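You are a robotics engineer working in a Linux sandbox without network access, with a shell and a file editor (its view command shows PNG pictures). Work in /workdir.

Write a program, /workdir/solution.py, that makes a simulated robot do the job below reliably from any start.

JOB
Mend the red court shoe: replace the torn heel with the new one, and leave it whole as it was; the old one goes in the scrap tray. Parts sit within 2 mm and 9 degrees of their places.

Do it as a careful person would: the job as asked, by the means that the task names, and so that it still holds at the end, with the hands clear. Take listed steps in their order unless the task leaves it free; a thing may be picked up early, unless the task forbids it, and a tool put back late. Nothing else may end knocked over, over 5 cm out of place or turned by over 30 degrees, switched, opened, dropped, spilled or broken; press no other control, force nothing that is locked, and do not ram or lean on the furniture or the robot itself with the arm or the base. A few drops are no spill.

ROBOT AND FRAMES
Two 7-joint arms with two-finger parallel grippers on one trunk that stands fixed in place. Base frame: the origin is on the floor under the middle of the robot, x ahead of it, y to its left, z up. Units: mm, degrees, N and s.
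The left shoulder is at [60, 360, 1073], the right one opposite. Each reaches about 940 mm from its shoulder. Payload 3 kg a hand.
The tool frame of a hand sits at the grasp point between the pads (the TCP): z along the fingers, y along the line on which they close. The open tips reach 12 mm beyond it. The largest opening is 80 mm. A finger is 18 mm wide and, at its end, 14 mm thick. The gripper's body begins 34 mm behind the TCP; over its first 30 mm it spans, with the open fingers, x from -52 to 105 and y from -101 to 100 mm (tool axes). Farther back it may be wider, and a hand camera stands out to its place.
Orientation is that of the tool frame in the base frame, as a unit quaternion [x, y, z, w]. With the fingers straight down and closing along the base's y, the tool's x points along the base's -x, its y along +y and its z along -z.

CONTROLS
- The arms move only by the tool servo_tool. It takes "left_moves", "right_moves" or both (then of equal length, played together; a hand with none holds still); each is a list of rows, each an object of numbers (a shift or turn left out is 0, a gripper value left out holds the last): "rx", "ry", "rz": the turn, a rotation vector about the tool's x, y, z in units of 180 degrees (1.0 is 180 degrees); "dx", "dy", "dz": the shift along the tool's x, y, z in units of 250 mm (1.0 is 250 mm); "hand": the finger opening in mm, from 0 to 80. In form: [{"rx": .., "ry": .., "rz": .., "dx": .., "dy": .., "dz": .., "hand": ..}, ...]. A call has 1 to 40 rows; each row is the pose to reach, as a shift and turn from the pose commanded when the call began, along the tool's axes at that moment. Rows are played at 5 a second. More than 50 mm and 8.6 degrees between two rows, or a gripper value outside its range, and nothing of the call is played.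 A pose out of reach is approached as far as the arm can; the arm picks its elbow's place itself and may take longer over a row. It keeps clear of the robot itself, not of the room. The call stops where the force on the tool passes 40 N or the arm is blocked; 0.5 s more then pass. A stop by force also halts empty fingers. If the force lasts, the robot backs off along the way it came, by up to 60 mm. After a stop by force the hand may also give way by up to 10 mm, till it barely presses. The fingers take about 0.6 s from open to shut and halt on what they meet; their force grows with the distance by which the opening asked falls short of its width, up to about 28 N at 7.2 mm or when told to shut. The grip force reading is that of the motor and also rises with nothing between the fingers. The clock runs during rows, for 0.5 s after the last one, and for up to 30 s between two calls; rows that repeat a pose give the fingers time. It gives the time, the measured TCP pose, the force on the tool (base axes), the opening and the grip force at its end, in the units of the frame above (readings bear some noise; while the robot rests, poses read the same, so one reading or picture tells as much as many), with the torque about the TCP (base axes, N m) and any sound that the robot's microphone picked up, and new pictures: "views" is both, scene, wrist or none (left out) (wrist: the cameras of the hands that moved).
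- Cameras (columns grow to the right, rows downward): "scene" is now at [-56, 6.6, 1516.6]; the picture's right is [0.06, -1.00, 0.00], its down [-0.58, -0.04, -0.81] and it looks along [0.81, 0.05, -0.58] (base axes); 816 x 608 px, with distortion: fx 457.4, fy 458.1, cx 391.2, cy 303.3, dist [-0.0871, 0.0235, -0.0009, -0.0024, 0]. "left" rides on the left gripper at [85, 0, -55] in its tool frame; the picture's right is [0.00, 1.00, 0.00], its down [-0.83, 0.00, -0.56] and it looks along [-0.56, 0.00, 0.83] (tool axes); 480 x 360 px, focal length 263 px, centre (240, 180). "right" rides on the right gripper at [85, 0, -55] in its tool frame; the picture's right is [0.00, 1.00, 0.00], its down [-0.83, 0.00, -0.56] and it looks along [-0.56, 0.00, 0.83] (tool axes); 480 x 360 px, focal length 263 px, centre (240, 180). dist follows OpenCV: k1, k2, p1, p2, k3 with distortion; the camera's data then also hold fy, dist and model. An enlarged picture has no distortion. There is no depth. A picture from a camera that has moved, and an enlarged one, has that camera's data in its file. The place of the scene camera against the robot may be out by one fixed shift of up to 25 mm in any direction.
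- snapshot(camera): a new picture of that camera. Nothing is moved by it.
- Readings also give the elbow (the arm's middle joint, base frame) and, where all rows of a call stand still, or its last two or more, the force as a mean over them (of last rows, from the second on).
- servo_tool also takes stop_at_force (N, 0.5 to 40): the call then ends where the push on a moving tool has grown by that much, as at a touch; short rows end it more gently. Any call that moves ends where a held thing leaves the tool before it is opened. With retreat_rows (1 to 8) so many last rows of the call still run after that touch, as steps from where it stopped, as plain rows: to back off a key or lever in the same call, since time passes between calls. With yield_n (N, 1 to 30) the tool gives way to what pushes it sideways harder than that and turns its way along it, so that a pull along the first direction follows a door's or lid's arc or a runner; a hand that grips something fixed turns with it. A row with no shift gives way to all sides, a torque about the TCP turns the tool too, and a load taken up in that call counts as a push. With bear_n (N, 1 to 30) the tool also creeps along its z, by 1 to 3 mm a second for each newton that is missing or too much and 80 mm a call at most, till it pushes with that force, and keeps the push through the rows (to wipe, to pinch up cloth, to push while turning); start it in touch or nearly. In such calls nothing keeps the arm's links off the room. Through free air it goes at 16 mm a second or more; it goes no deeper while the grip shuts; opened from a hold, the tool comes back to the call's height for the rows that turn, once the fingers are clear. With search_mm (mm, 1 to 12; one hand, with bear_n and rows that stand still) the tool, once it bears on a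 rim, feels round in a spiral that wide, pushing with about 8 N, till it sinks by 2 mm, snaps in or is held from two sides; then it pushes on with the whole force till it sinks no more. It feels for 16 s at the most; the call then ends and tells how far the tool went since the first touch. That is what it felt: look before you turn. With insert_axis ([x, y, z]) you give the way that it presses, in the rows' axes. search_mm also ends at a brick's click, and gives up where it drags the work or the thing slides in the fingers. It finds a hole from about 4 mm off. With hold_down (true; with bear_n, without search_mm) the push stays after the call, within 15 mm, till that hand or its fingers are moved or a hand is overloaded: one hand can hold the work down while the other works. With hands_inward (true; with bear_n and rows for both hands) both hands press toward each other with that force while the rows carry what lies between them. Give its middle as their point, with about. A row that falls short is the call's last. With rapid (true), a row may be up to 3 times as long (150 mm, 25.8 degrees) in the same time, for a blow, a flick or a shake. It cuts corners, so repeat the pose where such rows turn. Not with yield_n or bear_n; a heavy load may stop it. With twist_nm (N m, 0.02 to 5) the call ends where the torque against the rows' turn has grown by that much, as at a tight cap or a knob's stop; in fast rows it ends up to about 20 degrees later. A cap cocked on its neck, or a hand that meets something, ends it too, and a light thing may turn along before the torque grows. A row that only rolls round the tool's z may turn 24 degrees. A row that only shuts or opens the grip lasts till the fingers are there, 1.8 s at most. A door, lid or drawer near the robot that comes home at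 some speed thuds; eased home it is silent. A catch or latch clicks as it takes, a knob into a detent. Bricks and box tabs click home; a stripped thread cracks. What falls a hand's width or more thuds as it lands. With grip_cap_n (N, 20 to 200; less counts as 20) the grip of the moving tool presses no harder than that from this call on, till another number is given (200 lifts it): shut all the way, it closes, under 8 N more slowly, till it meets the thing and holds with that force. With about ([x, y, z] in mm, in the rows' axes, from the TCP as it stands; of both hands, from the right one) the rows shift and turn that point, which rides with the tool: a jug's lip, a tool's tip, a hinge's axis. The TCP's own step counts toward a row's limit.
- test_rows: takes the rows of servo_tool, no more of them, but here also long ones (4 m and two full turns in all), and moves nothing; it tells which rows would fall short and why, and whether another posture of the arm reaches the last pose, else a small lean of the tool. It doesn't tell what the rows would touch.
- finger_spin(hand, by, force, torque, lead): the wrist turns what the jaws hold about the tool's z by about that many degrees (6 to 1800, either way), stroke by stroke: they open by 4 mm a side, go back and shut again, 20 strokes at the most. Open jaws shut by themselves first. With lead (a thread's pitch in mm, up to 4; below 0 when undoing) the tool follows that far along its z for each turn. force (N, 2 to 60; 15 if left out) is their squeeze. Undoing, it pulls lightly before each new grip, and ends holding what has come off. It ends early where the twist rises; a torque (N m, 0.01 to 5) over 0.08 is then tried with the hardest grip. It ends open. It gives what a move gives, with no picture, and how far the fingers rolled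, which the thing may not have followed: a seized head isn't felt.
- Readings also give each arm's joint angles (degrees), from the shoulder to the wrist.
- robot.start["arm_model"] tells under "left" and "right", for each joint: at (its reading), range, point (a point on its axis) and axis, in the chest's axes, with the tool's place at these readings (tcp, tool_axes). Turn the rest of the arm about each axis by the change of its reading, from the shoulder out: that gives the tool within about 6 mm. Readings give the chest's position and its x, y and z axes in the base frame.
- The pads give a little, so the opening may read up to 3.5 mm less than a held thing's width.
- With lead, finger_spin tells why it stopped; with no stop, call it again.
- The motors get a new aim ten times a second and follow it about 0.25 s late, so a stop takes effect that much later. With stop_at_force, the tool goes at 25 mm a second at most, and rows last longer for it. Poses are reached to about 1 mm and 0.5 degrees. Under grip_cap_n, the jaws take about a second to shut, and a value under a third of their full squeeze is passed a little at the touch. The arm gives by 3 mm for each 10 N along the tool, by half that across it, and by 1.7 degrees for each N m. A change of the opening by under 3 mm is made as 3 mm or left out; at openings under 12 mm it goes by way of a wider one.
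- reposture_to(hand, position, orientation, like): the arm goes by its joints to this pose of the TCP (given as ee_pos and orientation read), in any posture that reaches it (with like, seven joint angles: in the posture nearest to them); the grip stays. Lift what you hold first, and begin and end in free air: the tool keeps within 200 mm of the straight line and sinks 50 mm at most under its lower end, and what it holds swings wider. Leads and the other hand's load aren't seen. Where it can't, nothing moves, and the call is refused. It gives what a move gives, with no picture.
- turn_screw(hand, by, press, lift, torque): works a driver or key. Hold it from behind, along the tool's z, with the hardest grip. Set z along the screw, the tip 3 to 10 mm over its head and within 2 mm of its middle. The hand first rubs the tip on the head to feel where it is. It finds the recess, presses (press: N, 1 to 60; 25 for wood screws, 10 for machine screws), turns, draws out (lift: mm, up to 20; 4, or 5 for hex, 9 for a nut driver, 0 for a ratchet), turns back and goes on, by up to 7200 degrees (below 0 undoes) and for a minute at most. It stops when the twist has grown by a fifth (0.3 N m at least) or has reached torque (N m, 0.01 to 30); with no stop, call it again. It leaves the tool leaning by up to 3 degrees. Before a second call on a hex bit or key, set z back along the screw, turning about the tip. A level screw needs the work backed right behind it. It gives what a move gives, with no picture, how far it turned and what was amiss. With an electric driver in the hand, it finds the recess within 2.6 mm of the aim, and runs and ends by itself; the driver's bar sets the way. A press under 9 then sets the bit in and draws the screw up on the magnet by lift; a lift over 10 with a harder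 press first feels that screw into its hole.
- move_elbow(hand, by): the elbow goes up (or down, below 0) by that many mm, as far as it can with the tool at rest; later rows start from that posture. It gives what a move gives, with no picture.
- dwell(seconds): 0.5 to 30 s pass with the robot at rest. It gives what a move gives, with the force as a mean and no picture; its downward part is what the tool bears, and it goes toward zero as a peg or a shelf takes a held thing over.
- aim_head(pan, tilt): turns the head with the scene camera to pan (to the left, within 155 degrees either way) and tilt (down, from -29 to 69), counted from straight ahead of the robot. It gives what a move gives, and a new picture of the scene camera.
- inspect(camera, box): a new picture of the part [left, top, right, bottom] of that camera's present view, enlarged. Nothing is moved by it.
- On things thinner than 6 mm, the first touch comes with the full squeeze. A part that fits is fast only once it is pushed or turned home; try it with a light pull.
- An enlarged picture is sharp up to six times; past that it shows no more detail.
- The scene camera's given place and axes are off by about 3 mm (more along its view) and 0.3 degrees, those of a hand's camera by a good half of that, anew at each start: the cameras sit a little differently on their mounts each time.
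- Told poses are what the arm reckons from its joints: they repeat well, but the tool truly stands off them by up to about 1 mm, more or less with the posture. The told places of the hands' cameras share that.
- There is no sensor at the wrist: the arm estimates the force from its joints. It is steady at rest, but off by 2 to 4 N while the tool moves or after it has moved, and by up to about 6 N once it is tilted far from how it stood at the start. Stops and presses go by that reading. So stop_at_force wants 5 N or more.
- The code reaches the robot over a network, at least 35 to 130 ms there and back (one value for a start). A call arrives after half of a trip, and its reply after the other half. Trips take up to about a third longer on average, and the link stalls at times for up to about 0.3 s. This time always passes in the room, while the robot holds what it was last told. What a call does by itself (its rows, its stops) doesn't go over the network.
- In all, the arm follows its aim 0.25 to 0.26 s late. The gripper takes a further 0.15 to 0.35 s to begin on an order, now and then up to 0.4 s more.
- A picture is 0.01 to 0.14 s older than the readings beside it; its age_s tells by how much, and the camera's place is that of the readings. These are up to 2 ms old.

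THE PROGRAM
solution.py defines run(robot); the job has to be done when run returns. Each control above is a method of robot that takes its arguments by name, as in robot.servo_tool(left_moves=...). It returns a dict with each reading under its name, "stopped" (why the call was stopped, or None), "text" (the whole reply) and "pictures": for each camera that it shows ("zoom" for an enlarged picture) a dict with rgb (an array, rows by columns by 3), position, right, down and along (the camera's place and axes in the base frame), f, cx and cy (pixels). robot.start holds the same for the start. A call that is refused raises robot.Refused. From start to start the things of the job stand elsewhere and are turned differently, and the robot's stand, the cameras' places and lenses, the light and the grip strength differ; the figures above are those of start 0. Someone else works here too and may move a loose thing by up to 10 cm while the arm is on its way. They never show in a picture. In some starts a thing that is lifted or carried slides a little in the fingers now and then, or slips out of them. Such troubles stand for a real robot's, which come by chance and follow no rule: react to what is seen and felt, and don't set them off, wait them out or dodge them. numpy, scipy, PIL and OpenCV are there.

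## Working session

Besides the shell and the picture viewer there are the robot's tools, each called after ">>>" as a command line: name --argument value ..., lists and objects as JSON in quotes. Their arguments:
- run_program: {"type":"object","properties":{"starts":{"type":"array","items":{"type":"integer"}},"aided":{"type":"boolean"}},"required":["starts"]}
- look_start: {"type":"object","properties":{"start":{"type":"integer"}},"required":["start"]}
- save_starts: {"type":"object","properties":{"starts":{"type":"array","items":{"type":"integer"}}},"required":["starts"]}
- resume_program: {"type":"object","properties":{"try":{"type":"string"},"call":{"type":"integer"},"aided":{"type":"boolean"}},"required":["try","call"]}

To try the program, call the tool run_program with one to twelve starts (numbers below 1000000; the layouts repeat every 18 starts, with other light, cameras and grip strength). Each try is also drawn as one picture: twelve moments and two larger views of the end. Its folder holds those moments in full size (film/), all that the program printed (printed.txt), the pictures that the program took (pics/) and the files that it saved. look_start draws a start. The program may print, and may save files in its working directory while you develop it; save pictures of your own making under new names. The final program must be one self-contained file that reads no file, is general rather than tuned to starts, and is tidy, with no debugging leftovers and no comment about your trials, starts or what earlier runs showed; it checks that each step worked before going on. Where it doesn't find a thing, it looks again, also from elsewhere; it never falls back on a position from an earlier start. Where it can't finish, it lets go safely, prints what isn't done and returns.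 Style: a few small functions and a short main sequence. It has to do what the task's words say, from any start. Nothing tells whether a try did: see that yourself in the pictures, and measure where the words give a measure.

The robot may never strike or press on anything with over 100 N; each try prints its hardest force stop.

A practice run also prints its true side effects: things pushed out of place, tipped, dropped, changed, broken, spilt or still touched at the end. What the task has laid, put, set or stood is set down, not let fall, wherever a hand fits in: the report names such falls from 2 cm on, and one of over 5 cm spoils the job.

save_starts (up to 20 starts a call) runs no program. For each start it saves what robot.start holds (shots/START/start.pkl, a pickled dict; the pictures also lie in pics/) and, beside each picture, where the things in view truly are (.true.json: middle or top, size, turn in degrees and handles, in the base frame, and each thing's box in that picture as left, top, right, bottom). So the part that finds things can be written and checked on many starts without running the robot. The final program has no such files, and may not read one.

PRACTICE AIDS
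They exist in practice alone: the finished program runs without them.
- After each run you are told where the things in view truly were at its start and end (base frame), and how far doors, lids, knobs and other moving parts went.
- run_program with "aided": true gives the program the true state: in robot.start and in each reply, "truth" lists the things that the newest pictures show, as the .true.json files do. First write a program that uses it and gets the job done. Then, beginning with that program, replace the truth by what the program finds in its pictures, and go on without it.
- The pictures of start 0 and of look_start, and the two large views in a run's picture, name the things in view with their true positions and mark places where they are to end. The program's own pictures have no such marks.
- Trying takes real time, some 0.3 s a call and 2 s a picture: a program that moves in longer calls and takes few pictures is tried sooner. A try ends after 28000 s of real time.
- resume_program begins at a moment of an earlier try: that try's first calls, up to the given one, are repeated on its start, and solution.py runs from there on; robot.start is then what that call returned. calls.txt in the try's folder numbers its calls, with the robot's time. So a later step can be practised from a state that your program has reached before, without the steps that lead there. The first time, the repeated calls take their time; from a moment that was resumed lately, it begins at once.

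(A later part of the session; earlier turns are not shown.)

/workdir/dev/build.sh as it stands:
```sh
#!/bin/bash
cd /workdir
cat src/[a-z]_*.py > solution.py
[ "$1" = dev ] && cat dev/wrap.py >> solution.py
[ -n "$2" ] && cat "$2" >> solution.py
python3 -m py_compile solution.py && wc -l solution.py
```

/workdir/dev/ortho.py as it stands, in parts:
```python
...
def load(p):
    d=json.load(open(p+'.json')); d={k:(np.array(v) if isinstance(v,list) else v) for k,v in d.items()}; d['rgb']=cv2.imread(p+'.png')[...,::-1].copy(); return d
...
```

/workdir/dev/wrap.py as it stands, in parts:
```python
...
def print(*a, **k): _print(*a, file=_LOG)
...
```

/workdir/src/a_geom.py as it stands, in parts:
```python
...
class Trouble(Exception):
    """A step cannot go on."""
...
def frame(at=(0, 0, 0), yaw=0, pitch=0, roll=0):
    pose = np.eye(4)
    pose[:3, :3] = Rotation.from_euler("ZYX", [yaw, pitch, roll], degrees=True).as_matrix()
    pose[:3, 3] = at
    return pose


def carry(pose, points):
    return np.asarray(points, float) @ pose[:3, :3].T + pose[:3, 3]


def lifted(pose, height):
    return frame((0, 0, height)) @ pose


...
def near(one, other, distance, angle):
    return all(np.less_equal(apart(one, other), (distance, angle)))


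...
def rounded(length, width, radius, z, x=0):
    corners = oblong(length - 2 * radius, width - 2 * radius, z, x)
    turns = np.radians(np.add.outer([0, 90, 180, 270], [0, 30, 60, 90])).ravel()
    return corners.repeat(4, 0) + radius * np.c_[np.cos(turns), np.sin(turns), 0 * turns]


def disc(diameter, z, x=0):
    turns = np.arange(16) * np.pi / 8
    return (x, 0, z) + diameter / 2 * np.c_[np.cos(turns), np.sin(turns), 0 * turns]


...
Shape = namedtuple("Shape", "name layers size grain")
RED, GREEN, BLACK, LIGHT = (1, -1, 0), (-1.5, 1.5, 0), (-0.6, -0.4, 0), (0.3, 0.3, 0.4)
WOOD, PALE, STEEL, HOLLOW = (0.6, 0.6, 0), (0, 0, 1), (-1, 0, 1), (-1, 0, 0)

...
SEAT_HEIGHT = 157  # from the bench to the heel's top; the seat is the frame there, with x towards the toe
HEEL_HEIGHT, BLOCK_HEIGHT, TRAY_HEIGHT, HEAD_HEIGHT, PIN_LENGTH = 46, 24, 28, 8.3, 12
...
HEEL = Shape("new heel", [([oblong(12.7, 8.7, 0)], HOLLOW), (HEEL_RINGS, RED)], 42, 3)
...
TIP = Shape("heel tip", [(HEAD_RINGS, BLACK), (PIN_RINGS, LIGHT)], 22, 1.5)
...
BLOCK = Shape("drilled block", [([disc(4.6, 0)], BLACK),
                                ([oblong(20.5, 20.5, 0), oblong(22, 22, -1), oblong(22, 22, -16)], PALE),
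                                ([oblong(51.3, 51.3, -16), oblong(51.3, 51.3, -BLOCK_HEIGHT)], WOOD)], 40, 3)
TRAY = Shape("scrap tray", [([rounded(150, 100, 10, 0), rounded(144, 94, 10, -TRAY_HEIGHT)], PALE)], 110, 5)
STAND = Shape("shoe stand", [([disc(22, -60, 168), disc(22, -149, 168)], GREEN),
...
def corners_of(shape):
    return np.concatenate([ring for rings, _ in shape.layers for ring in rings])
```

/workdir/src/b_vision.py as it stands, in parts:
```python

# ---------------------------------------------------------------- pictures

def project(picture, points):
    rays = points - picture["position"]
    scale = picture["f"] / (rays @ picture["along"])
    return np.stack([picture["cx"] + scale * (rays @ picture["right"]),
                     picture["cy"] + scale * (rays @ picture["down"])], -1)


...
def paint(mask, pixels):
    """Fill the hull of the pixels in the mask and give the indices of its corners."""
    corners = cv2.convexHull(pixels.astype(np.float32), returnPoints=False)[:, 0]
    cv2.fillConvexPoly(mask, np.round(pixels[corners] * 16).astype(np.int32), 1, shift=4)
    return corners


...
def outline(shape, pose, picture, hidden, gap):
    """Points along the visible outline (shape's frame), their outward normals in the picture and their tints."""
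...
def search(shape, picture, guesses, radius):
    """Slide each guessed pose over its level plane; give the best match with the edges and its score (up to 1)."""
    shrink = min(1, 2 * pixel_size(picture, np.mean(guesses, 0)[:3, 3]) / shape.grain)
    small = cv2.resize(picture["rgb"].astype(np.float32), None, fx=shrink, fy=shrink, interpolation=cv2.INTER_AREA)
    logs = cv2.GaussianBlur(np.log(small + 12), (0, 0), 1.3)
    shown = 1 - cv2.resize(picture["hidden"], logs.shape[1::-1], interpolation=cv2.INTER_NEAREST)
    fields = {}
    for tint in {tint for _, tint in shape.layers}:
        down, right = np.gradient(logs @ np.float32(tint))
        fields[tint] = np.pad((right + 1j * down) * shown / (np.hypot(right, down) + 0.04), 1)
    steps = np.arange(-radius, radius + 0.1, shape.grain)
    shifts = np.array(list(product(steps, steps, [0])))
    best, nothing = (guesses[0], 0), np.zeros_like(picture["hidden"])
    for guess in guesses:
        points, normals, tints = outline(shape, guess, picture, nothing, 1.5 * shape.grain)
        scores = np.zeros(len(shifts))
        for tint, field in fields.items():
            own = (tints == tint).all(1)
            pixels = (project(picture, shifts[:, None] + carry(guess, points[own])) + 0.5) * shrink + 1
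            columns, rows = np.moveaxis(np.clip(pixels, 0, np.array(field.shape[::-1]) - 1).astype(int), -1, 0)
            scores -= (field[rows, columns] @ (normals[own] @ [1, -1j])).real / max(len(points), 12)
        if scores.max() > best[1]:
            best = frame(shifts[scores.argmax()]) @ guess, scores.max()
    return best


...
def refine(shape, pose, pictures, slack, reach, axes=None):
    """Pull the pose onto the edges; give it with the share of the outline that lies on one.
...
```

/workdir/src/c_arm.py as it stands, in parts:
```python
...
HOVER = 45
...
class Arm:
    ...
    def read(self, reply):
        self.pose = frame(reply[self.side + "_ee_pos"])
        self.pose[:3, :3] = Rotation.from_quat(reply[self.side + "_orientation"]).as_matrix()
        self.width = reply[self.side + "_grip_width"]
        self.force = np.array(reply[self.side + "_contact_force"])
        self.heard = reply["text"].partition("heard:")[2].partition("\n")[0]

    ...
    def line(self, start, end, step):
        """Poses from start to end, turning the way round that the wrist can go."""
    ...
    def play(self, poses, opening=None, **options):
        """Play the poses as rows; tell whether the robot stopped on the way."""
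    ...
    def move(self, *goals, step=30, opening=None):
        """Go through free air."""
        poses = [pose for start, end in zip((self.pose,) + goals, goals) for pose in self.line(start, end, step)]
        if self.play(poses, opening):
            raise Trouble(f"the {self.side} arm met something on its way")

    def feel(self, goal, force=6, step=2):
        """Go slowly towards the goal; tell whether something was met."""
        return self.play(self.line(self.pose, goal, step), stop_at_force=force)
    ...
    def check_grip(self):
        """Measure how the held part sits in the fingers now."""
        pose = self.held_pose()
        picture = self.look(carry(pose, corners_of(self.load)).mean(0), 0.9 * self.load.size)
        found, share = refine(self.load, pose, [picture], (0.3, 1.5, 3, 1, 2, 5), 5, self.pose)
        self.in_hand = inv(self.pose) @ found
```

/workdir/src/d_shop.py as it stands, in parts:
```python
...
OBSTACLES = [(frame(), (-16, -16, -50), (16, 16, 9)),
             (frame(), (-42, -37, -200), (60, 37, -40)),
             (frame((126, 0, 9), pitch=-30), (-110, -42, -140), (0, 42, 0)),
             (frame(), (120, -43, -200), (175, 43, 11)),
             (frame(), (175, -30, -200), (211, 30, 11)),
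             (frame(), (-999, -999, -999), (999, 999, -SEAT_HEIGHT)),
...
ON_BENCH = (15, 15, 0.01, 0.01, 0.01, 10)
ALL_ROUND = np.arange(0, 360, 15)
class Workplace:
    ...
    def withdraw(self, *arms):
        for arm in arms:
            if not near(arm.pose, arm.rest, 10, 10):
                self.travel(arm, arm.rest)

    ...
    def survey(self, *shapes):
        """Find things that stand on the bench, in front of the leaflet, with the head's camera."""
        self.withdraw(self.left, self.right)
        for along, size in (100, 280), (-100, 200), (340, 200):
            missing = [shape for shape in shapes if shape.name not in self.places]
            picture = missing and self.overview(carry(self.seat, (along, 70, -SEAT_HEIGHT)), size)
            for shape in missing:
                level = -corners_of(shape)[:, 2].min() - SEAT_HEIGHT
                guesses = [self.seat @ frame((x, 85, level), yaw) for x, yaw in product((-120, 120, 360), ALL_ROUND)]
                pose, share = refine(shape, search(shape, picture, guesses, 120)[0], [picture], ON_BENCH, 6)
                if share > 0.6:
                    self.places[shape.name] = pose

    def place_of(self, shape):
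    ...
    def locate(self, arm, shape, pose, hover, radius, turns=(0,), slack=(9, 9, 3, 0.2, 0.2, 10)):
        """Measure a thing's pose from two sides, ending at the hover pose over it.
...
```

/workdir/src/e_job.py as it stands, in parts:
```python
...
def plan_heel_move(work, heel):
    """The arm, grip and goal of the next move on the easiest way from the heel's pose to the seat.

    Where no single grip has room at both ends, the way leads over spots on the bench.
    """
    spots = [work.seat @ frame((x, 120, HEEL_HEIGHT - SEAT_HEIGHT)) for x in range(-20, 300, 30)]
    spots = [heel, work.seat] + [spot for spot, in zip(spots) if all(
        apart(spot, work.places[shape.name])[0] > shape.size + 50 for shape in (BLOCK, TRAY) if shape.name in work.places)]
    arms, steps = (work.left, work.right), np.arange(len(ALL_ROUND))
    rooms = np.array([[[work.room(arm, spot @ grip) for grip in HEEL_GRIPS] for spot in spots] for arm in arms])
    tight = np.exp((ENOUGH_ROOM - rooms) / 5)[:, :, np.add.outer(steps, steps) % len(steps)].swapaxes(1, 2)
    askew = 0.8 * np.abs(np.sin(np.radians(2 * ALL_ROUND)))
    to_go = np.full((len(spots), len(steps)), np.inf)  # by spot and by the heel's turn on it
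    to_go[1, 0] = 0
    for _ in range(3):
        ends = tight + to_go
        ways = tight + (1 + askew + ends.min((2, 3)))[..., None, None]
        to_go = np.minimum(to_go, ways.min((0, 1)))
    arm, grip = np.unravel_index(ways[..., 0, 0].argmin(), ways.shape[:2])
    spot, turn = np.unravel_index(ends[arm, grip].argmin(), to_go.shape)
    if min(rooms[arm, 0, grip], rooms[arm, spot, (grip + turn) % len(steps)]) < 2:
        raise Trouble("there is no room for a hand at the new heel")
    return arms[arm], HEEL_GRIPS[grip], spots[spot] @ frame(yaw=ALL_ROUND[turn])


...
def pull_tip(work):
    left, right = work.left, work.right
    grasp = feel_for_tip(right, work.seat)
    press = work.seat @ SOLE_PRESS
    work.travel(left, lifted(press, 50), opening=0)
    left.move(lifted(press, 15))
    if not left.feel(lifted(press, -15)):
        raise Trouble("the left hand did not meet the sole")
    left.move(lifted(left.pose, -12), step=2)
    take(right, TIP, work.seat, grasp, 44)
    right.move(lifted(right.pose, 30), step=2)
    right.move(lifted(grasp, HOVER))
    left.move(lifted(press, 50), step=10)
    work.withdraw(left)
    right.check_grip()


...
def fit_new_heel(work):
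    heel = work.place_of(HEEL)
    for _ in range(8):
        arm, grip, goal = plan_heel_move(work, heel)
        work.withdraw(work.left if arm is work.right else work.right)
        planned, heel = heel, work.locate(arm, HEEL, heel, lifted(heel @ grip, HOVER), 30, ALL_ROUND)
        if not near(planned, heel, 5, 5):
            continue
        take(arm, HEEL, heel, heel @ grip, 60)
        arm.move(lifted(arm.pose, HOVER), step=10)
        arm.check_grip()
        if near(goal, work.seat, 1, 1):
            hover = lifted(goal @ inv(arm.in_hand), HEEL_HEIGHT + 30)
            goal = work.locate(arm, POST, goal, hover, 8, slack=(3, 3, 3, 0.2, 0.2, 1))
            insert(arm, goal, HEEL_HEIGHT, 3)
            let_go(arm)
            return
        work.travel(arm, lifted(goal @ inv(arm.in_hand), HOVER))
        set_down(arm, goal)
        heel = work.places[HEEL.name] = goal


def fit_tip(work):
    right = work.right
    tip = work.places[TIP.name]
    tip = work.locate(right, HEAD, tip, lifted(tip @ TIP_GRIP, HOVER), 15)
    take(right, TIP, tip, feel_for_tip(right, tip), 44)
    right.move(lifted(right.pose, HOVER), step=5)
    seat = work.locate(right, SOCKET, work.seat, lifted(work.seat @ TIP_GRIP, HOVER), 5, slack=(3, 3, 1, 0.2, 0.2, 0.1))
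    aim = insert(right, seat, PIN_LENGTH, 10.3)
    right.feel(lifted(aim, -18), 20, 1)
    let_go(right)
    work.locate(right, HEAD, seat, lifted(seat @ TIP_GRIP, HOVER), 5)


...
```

View /workdir/pics/m.png

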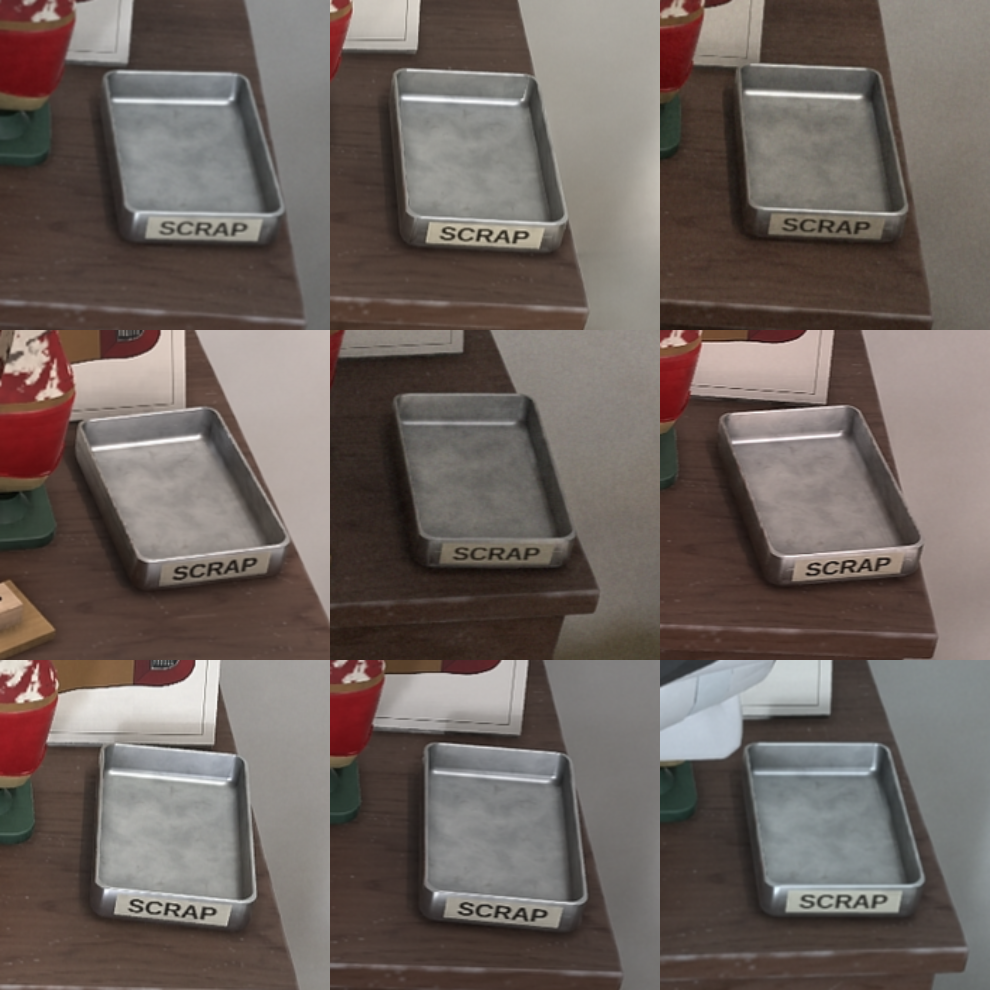

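```bash
cd /workdir && cat > dev/t_tray.py <<'E'
import sys,pickle,glob
from multiprocessing import Pool
exec(open('src/a_geom.py').read()+open('src/b_vision.py').read())
np.set_printoptions(suppress=True,precision=2,linewidth=250)
def full(p):
    p=dict(p); p["planes"]=np.moveaxis(cv2.GaussianBlur(p["rgb"].astype(np.float32),(0,0),1.3),-1,0); return p
cases=[]
for d in sorted(glob.glob('runs/012_*'))+['runs/009_start0']:
    L=pickle.load(open(d+'/log.pkl','rb'))
    tr=[e[-1].get('scrap tray') for e in L if e[-1].get('scrap tray')][-1]
    es=[e for e in L if e[0]=='search' and e[1][0]=='scrap tray' and e[4]>100][:3]
    for e in es: cases.append((e[2],e[3],e[4],tr))
rim=[rounded(150,100,10,0)]; floor=[rounded(140,90,8,-24)]
M={'rimP':[(rim,PALE)],'rim-1,1.6':[(rim,(-1,0,1.6))],'rimS':[(rim,STEEL)],'rim-2,2.3':[(rim,(-2,0,2.3))],
   'sil-2,2.3':[(TRAY.layers[0][0],(-2,0,2.3))], 'silS':[(TRAY.layers[0][0],(-2,0,2))]}
def one(a):
    m,i=a; p,g,r,tr=cases[i]; p=full(p); S=Shape('t',M[m],110,5)
    T,sc=search(S,p,g,r); T,sh=refine(S,T,[p],(15,15,.01,.01,.01,10),6)
    u=project(p,np.array(tr['centre'],float)); vis=(u>40).all() and (u<np.array(p['rgb'].shape[1::-1])-40).all()
    return f"{'v' if vis else '-'}{'+' if norm(T[:2,3]-tr['centre'][:2])<40 else 'X'} {sc:.2f}/{sh:.2f}"
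import os; print(os.cpu_count())
with Pool() as P:
    for m in M: print(f'{m:10s}',' | '.join(P.map(one,[(m,i) for i in range(len(cases))])),flush=True)
E
OMP_NUM_THREADS=1 python3 dev/t_tray.py
```

```text
2
rimP       vX 0.38/0.51 | vX 0.38/0.41 | vX 0.46/0.41 | -X 0.50/0.51 | vX 0.40/0.52 | vX 0.42/0.45 | -X 0.45/0.52 | vX 0.47/0.51 | vX 0.52/0.50 | -X 0.47/0.63 | vX 0.39/0.39 | vX 0.49/0.52 | -X 0.52/0.58 | vX 0.45/0.30 | vX 0.48/0.47 | -X 0.58/0.43 | vX 0.39/0.44 | v+ 0.41/0.90 | v+ 0.56/0.90
rim-1,1.6  vX 0.45/0.40 | vX 0.43/0.28 | vX 0.47/0.38 | -X 0.51/0.32 | v+ 0.46/0.91 | v+ 0.51/0.79 | -X 0.49/0.27 | vX 0.49/0.49 | vX 0.53/0.47 | -X 0.58/0.68 | vX 0.46/0.32 | vX 0.50/0.53 | -X 0.57/0.49 | vX 0.46/0.42 | vX 0.51/0.30 | -X 0.57/0.47 | vX 0.41/0.42 | v+ 0.49/0.89 | v+ 0.62/0.86
rimS       v+ 0.41/0.68 | v+ 0.41/0.54 | vX 0.54/0.27 | -X 0.49/0.29 | v+ 0.48/0.78 | vX 0.50/0.18 | -X 0.42/0.35 | vX 0.45/0.52 | vX 0.48/0.39 | -X 0.56/0.62 | vX 0.45/0.38 | vX 0.50/0.44 | -X 0.53/0.52 | vX 0.39/0.36 | vX 0.52/0.44 | -X 0.50/0.43 | vX 0.41/0.42 | vX 0.41/0.42 | v+ 0.48/0.81
rim-2,2.3  v+ 0.55/0.73 | vX 0.50/0.26 | vX 0.58/0.36 | -X 0.59/0.42 | v+ 0.65/0.82 | v+ 0.66/0.77 | -X 0.51/0.40 | vX 0.54/0.54 | vX 0.58/0.40 | -X 0.67/0.69 | vX 0.54/0.36 | vX 0.59/0.54 | -X 0.65/0.54 | v+ 0.50/0.82 | vX 0.62/0.52 | -X 0.61/0.49 | vX 0.48/0.45 | v+ 0.57/0.93 | v+ 0.68/0.96
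sil-2,2.3  v+ 0.58/0.70 | v+ 0.54/0.75 | vX 0.57/0.34 | -X 0.53/0.29 | v+ 0.67/0.91 | v+ 0.67/0.88 | -X 0.53/0.48 | v+ 0.48/0.76 | vX 0.53/0.31 | -X 0.54/0.45 | v+ 0.43/0.57 | vX 0.52/0.47 | -X 0.53/0.34 | v+ 0.52/0.67 | vX 0.56/0.29 | -X 0.53/0.20 | v+ 0.53/0.69 | v+ 0.60/0.78 | v+ 0.74/0.74
silS       v+ 0.57/0.65 | v+ 0.57/0.64 | v+ 0.59/0.82 | -X 0.55/0.29 | v+ 0.66/0.91 | v+ 0.66/0.85 | -X 0.54/0.48 | v+ 0.48/0.73 | vX 0.53/0.29 | -X 0.56/0.24 | v+ 0.49/0.58 | v+ 0.53/0.59 | -X 0.55/0.26 | v+ 0.49/0.66 | vX 0.56/0.36 | -X 0.54/0.21 | v+ 0.52/0.65 | v+ 0.58/0.87 | v+ 0.67/0.72
```

```bash
cd /workdir && python3 - <<'E'
s=open('src/b_vision.py').read()
old=s[s.index("        scores = np.zeros(len(shifts))\n"):s.index("        if scores.max() > best[1]:")]
new='''        matches = np.zeros((len(shifts), len(points)))
        for tint, field in fields.items():
            own = (tints == tint).all(1)
            pixels = (project(picture, shifts[:, None] + carry(guess, points[own])) + 0.5) * shrink + 1
            columns, rows = np.moveaxis(np.clip(pixels, 0, np.array(field.shape[::-1]) - 1).astype(int), -1, 0)
            matches[:, own] = -(field[rows, columns] * (normals[own] @ [1, -1j])).real
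        facing = np.maximum(normals @ COMPASS, 0) ** 4
        scores = (matches.sum(1) / max(len(points), 12) + (matches @ (facing / (facing.sum(0) + 0.1))).min(1)) / 2
'''
s=s.replace(old,new).replace('''# ---------------------------------------------------------------- pictures
''','''# ---------------------------------------------------------------- pictures

COMPASS = disc(2, 0)[::2, :2].T

''')
open('src/b_vision.py','w').write(s)
s=open('dev/t_tray.py').read()
i=s.index("M={"); j=s.index("def one")
s=s[:i]+"""sil=TRAY.layers[0][0]
M={'rim-2,2.3':[(rim,(-2,0,2.3))],'silP':[(sil,PALE)],'sil-2,2.3':[(sil,(-2,0,2.3))], 'silS':[(sil,(-2,0,2))],'silS3':[(sil,(-3,0,3))]}
"""+s[j:]
open('dev/t_tray.py','w').write(s)
E
OMP_NUM_THREADS=1 python3 dev/t_tray.py
```

```text
2
rim-2,2.3  v+ 0.47/0.47 | vX 0.42/0.25 | vX 0.44/0.29 | -X 0.41/0.31 | v+ 0.55/0.83 | v+ 0.60/0.77 | -X 0.44/0.28 | v+ 0.44/0.59 | vX 0.42/0.22 | -X 0.41/0.69 | vX 0.42/0.35 | vX 0.43/0.30 | -X 0.41/0.32 | v+ 0.42/0.72 | vX 0.42/0.18 | -X 0.39/0.49 | vX 0.39/0.45 | v+ 0.51/0.93 | v+ 0.62/0.96
silP       v+ 0.25/0.50 | vX 0.27/0.51 | vX 0.34/0.42 | -X 0.31/0.71 | vX 0.32/0.50 | vX 0.28/0.26 | -X 0.36/0.52 | v+ 0.28/0.31 | vX 0.33/0.53 | -X 0.39/0.39 | vX 0.27/0.38 | vX 0.35/0.27 | -X 0.41/0.45 | vX 0.31/0.46 | vX 0.31/0.28 | -X 0.31/0.50 | vX 0.29/0.48 | vX 0.31/0.51 | v+ 0.48/0.90
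sil-2,2.3  v+ 0.43/0.54 | vX 0.36/0.41 | vX 0.45/0.30 | -X 0.41/0.20 | v+ 0.55/0.91 | v+ 0.61/0.88 | -X 0.42/0.25 | v+ 0.38/0.51 | v+ 0.35/0.28 | -X 0.39/0.45 | vX 0.34/0.35 | vX 0.36/0.42 | -X 0.38/0.48 | v+ 0.36/0.28 | vX 0.40/0.37 | -X 0.42/0.29 | v+ 0.38/0.69 | v+ 0.54/0.78 | v+ 0.68/0.74
silS       v+ 0.49/0.65 | v+ 0.44/0.64 | v+ 0.48/0.82 | -X 0.40/0.17 | v+ 0.60/0.91 | v+ 0.61/0.85 | -X 0.43/0.20 | v+ 0.43/0.73 | v+ 0.47/0.67 | -X 0.40/0.50 | vX 0.34/0.31 | v+ 0.40/0.59 | -X 0.37/0.52 | v+ 0.42/0.66 | v+ 0.41/0.73 | -X 0.41/0.24 | v+ 0.40/0.65 | v+ 0.53/0.87 | v+ 0.64/0.72
silS3      v+ 0.56/0.68 | v+ 0.53/0.67 | v+ 0.57/0.88 | -X 0.43/0.15 | v+ 0.68/0.91 | v+ 0.70/0.85 | -X 0.47/0.27 | v+ 0.48/0.75 | v+ 0.53/0.68 | -X 0.43/0.50 | v+ 0.38/0.59 | v+ 0.48/0.59 | -X 0.40/0.39 | v+ 0.49/0.35 | v+ 0.47/0.74 | -X 0.45/0.26 | v+ 0.47/0.70 | v+ 0.61/0.90 | v+ 0.72/0.72
```

```bash
cd /workdir && python3 - <<'E'
s=open('dev/t_tray.py').read()
i=s.index("M={"); j=s.index("def one")
s=s[:i]+"""M={f'{n}{t}g{g}':([(r,t)],g) for n,r in (('sil',sil),('rim',rim)) for t in ((-2,0,2),(-3,0,3),(-2,0,2.3)) for g in (8,12)}
"""+s[j:]
s=s.replace("S=Shape('t',M[m],110,5)","S=Shape('t',M[m][0],110,M[m][1])").replace("(15,15,.01,.01,.01,10),6)","(15,15,.01,.01,.01,10),S.grain+2)").replace("m:10s","m:20s").replace("' | '","'|'").replace("{sc:.2f}/{sh:.2f}","{sc*100:2.0f}/{sh*100:2.0f}")
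open('dev/t_tray.py','w').write(s)
E
OMP_NUM_THREADS=1 python3 dev/t_tray.py
```

```text
2
sil(-2, 0, 2)g8      v+ 52/65|v+ 45/64|vX 53/34|-X 46/30|v+ 61/91|v+ 64/87|-X 48/23|v+ 51/72|v+ 52/66|-X 43/25|vX 42/46|vX 45/32|-X 47/30|v+ 48/65|vX 47/32|-X 45/45|v+ 48/65|v+ 53/87|v+ 58/72
sil(-2, 0, 2)g12     v+ 52/66|vX 50/26|vX 57/30|-X 51/44|v+ 58/89|v+ 60/87|-X 50/25|v+ 52/74|v+ 56/66|-X 56/18|vX 46/40|vX 49/37|-X 57/32|vX 49/29|vX 51/32|-X 47/45|v+ 55/65|vX 51/18|v+ 56/72
sil(-3, 0, 3)g8      v+ 60/64|v+ 54/69|vX 58/35|-X 49/31|v+ 69/91|v+ 72/87|-X 51/28|v+ 59/76|v+ 60/66|-X 46/26|v+ 45/46|vX 48/37|-X 51/40|v+ 55/66|v+ 54/75|-X 50/51|v+ 56/70|v+ 60/90|v+ 65/72
sil(-3, 0, 3)g12     v+ 60/65|v+ 54/66|vX 60/33|-X 54/44|v+ 66/90|v+ 68/85|-X 53/24|v+ 59/75|v+ 63/66|-X 62/24|vX 50/41|vX 51/42|-X 64/38|vX 53/39|vX 54/35|-X 51/51|v+ 63/71|v+ 58/90|v+ 64/72
sil(-2, 0, 2.3)g8    v+ 50/71|vX 44/26|vX 52/34|-X 48/30|v+ 54/92|v+ 60/88|-X 45/29|v+ 46/76|v+ 46/68|-X 42/23|vX 40/50|vX 43/42|-X 45/34|vX 44/30|vX 47/36|-X 47/53|v+ 45/69|v+ 58/79|v+ 58/74
sil(-2, 0, 2.3)g12   v+ 59/70|vX 51/31|vX 57/36|-X 49/26|v+ 61/91|v+ 62/90|-X 50/38|v+ 47/76|v+ 54/67|-X 55/18|vX 46/37|vX 47/42|-X 53/37|vX 47/26|vX 52/39|-X 46/54|v+ 51/69|v+ 53/78|v+ 54/76
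rim(-2, 0, 2)g8      v+ 51/76|vX 48/24|vX 55/17|-X 48/29|v+ 59/82|v+ 62/78|-X 51/43|v+ 49/91|v+ 52/78|-X 44/22|vX 49/28|vX 52/38|-X 44/35|v+ 49/77|vX 55/15|-X 50/53|v+ 50/87|v+ 50/92|v+ 60/81
rim(-2, 0, 2)g12     vX 52/40|vX 56/22|vX 64/30|-X 49/42|vX 60/41|v+ 61/79|-X 52/27|vX 56/13|vX 57/42|-X 51/19|vX 56/32|vX 52/32|-X 49/38|vX 53/48|vX 57/26|-X 51/22|vX 53/20|vX 53/18|v+ 53/81
rim(-3, 0, 3)g8      v+ 59/73|vX 53/26|vX 60/27|-X 52/32|v+ 68/83|v+ 69/78|-X 56/31|v+ 56/92|v+ 60/81|-X 47/22|vX 52/31|vX 56/34|-X 48/37|v+ 56/86|vX 61/20|-X 54/27|v+ 58/93|v+ 58/93|v+ 68/81
rim(-3, 0, 3)g12     v+ 58/73|vX 61/26|vX 66/31|-X 52/41|v+ 66/82|v+ 69/79|-X 57/33|vX 60/26|vX 60/45|-X 55/23|vX 61/42|vX 56/37|-X 52/40|vX 58/54|vX 62/20|-X 56/25|v+ 59/93|v+ 60/93|v+ 61/81
rim(-2, 0, 2.3)g8    v+ 57/75|vX 50/29|vX 56/27|-X 49/31|v+ 55/84|v+ 60/78|-X 52/23|vX 51/25|v+ 52/87|-X 45/70|vX 53/28|vX 51/30|-X 47/56|vX 50/39|vX 57/19|-X 48/27|vX 48/45|v+ 57/94|v+ 67/97
rim(-2, 0, 2.3)g12   v+ 59/73|vX 56/24|vX 67/34|-X 48/45|v+ 61/86|v+ 64/78|-X 54/32|vX 56/22|vX 57/43|-X 52/25|vX 55/29|vX 53/34|-X 48/45|vX 52/28|vX 60/14|-X 53/22|v+ 51/92|v+ 55/65|v+ 56/98
```

```bash
cd /workdir && cat > dev/t_tray.py <<'E'
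import sys,pickle,glob
from multiprocessing import Pool
exec(''.join(open(f'src/{n}.py').read() for n in ('a_geom','b_vision','c_arm','d_shop')))
np.set_printoptions(suppress=True,precision=2,linewidth=250)
def full(p):
    p=dict(p); p["planes"]=np.moveaxis(cv2.GaussianBlur(p["rgb"].astype(np.float32),(0,0),1.3),-1,0); return p
cases=[]
for d in sorted(glob.glob('runs/012_*'))+['runs/009_start0']:
    L=pickle.load(open(d+'/log.pkl','rb'))
    tr=[e[-1].get('scrap tray') for e in L if e[-1].get('scrap tray')][-1]
    es=[e for e in L if e[0]=='search' and e[1][0]=='scrap tray' and e[4]>100][:3]
    seat=[e for e in L if e[0]=='refine' and e[1][0]=='shoe stand'][0][7]
    for e in es: cases.append((e[2],seat,tr))
rim=[rounded(150,100,10,0)]; sil=TRAY.layers[0][0]
M={f'{n}{t}g{g}':([(r,t)],g) for n,r in (('sil',sil),('rim',rim)) for t in ((-3,0,3),(-3,0,3.5),(-2,0,2.5)) for g in (5,)}
def one(a):
    m,i=a; p,seat,tr=cases[i]; p=full(p); S=Shape('t',M[m][0],110,M[m][1])
    p['hidden']=p['hidden'].copy()
    for k in (0,1,2,3,4):
        pose,low,high=OBSTACLES[k]; paint(p['hidden'],project(p,carry(seat@pose,np.array(list(product(*zip(np.maximum(low,(-999,-999,-157)),high)))))))
    g=[seat@frame((x,65,28-157),yaw) for x,yaw in product((-180,0,180,360),ALL_ROUND)]
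    T,sc=search(S,p,g,90); T,sh=refine(S,T,[p],(15,15,.01,.01,.01,10),6)
    u=project(p,np.array(tr['centre'],float)); vis=(u>40).all() and (u<np.array(p['rgb'].shape[1::-1])-40).all()
    if m==list(M)[0]:
        im=p['rgb'].copy(); im[p['hidden']>0,2]=160
        for q in project(p,carry(T,outline(S,T,p,p['hidden'],3)[0])): cv2.circle(im,tuple(q.astype(int)),2,(0,255,0),-1)
        cv2.imwrite(f'/tmp/c{i:02d}.jpg',im[...,::-1])
    return f"{'v' if vis else '-'}{'+' if norm(T[:2,3]-tr['centre'][:2])<40 else 'X'} {sc*100:2.0f}/{sh*100:2.0f}"
with Pool() as P:
    for m in M: print(f'{m:20s}','|'.join(P.map(one,[(m,i) for i in range(len(cases))])),flush=True)
ims=[cv2.resize(cv2.imread(f'/tmp/c{i:02d}.jpg'),(400,300)) for i in (1,2,3,7,8,9,10,11,12)]
cv2.imwrite('pics/m.png',np.vstack([np.hstack(ims[i:i+3]) for i in (0,3,6)]))
E
OMP_NUM_THREADS=1 python3 dev/t_tray.py
```

```text
sil(-3, 0, 3)g5      v+ 57/68|v+ 51/67|v+ 55/88|-X 28/45|v+ 70/91|v+ 71/85|-X 31/60|v+ 32/75|v+ 33/68|-X 15/22|v+ 37/59|v+ 47/59|-X 17/48|v+ 49/35|v+ 45/74|-X 19/ 0|v+ 47/72|v+ 59/90|v+ 70/72
sil(-3, 0, 3.5)g5    v+ 47/66|vX 33/69|v+ 32/25|-X 28/26|v+ 64/92|v+ 68/89|-X 31/58|v+ 27/42|v+ 35/67|-X 17/34|vX 30/58|vX 30/50|-X 20/50|v+ 37/34|v+ 32/46|-X 22/46|v+ 40/72|v+ 60/78|v+ 75/71
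sil(-2, 0, 2.5)g5    v+ 36/72|vX 29/64|v+ 28/67|-X 27/28|v+ 52/92|v+ 59/88|-X 30/56|v+ 23/42|v+ 31/68|-X 17/30|vX 28/57|vX 27/54|-X 19/49|v+ 30/28|v+ 30/44|-X 20/ 0|v+ 33/70|v+ 51/78|v+ 69/69
rim(-3, 0, 3)g5      v+ 55/74|v+ 50/81|v+ 52/80|-X 15/17|v+ 67/83|v+ 66/79|-X 23/36|v+ 42/92|v+ 51/80|-X 20/39|v+ 40/66|v+ 43/66|-X 17/58|v+ 48/77|v+ 51/71|-X 22/43|v+ 49/93|v+ 55/93|v+ 61/81
rim(-3, 0, 3.5)g5    v+ 54/54|v+ 31/36|v+ 33/54|-X 18/35|v+ 59/84|v+ 65/77|-X 23/61|v+ 26/91|v+ 38/89|-X 24/43|v+ 28/36|v+ 28/32|-X 20/54|v+ 43/72|v+ 42/75|-X 25/44|v+ 41/93|v+ 57/93|v+ 61/94
rim(-2, 0, 2.5)g5    v+ 40/38|v+ 27/35|v+ 28/54|-X 17/37|v+ 46/87|v+ 54/76|-X 23/54|vX 21/48|v+ 29/94|-X 22/41|v+ 22/34|v+ 24/31|-X 19/48|v+ 37/71|v+ 37/74|-X 24/43|v+ 35/87|v+ 49/90|v+ 56/84
```

View /workdir/pics/m.png

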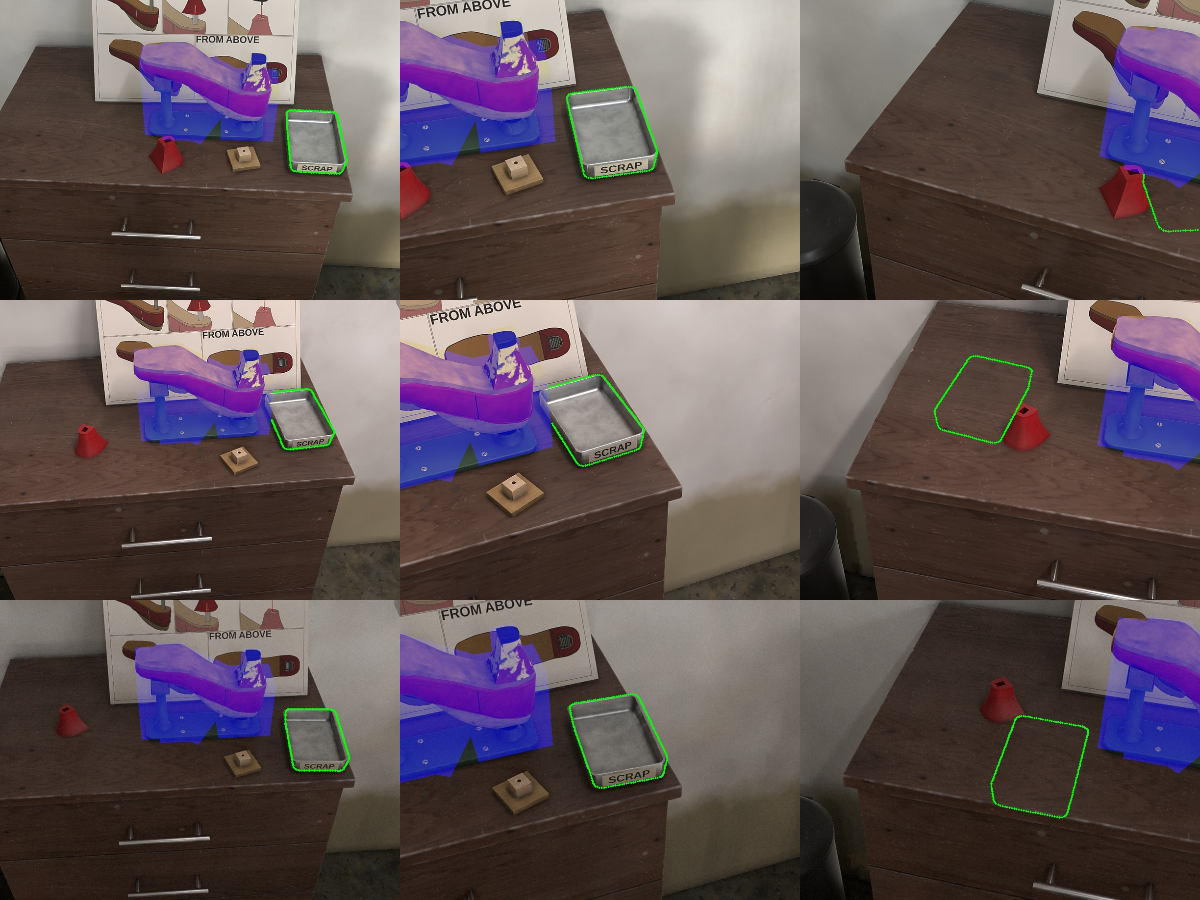

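```bash
cd /workdir && python3 - <<'E'
def sub(f,*pairs):
    s=open(f).read()
    for a,b in zip(pairs[::2],pairs[1::2]):
        assert s.count(a)==1,(f,a,s.count(a)); s=s.replace(a,b)
    open(f,'w').write(s)
sub('src/a_geom.py','[([rounded(150, 100, 10, 0), rounded(144, 94, 10, -TRAY_HEIGHT)], PALE)]','[([rounded(150, 100, 10, 0)], GREY)]',
 'WOOD, PALE, STEEL, HOLLOW = (0.6, 0.6, 0), (0, 0, 1), (-1, 0, 1), (-1, 0, 0)','WOOD, PALE, STEEL, GREY, HOLLOW = (0.6, 0.6, 0), (0, 0, 1), (-1, 0, 1), (-3, 0, 3), (-1, 0, 0)')
sub('src/d_shop.py','''            for shape in missing:
                level = -corners_of(shape)[:, 2].min() - SEAT_HEIGHT
                guesses = [self.seat @ frame((x, 85, level), yaw) for x, yaw in product((-120, 120, 360), ALL_ROUND)]
                pose, share = refine(shape, search(shape, picture, guesses, 120)[0], [picture], ON_BENCH, 6)
                if share > 0.6:
                    self.places[shape.name] = pose
''','''            for pose, low, high in OBSTACLES[:5] if missing else ():
                corners = list(product(*zip(np.maximum(low, -SEAT_HEIGHT), high)))
                paint(picture["hidden"], project(picture, carry(self.seat @ pose, corners)))
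            for shape in missing:
                level = {HEEL.name: HEEL_HEIGHT, BLOCK.name: BLOCK_HEIGHT, TRAY.name: TRAY_HEIGHT}[shape.name] - SEAT_HEIGHT
                guesses = [self.seat @ frame((x, 65, level), yaw) for x, yaw in product((-180, 0, 180, 360), ALL_ROUND)]
                pose, score = search(shape, picture, guesses, 90)
                pose, share = refine(shape, pose, [picture], ON_BENCH, 6)
                if score > 0.33 and share > 0.5:
                    self.places[shape.name] = pose
''')
sub('src/c_arm.py','''            raise Trouble(f"the {self.side} arm met something on its way")
''','''            raise Trouble(f"the {self.side} arm met something on its way")
        if not near(self.pose, goals[-1], 8, 5):
            raise Trouble(f"the {self.side} arm fell short of its goal")
''', "(0.3, 1.5, 3, 1, 2, 5), 5","(0.3, 1.5, 3, 1, 1, 5), 5")
sub('src/e_job.py','left.move(lifted(left.pose, -12), step=2)','left.play(left.line(left.pose, lifted(left.pose, -12), 2))',
 'right.move(lifted(right.pose, 30), step=2)','right.play(right.line(right.pose, lifted(right.pose, 30), 2))',
 '[spot for spot, in zip(spots) if','[spot for spot in spots if','askew = 0.8','askew = 1.5',
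 '''    tip = work.places[TIP.name]
''','''    tip = work.places[TIP.name]
    work.withdraw(work.left)
''',
 '''        planned, heel = heel, work.locate(arm, HEEL, heel, lifted(heel @ grip, HOVER), 30, ALL_ROUND)
        if not near(planned, heel, 5, 5):
            continue
''','''        planned, heel = heel, work.locate(arm, HEEL, heel, lifted(heel @ grip, HOVER), 30, ALL_ROUND)
        if not near(planned, heel, 8, 8):
            continue
''')
E
cat > dev/sub.py <<'E'
def sub(f,*pairs):
    s=open(f).read()
    for a,b in zip(pairs[::2],pairs[1::2]):
        assert s.count(a)==1,(f,a,s.count(a)); s=s.replace(a,b)
    open(f,'w').write(s)
E
dev/build.sh dev
```

```text
807 solution.py
```

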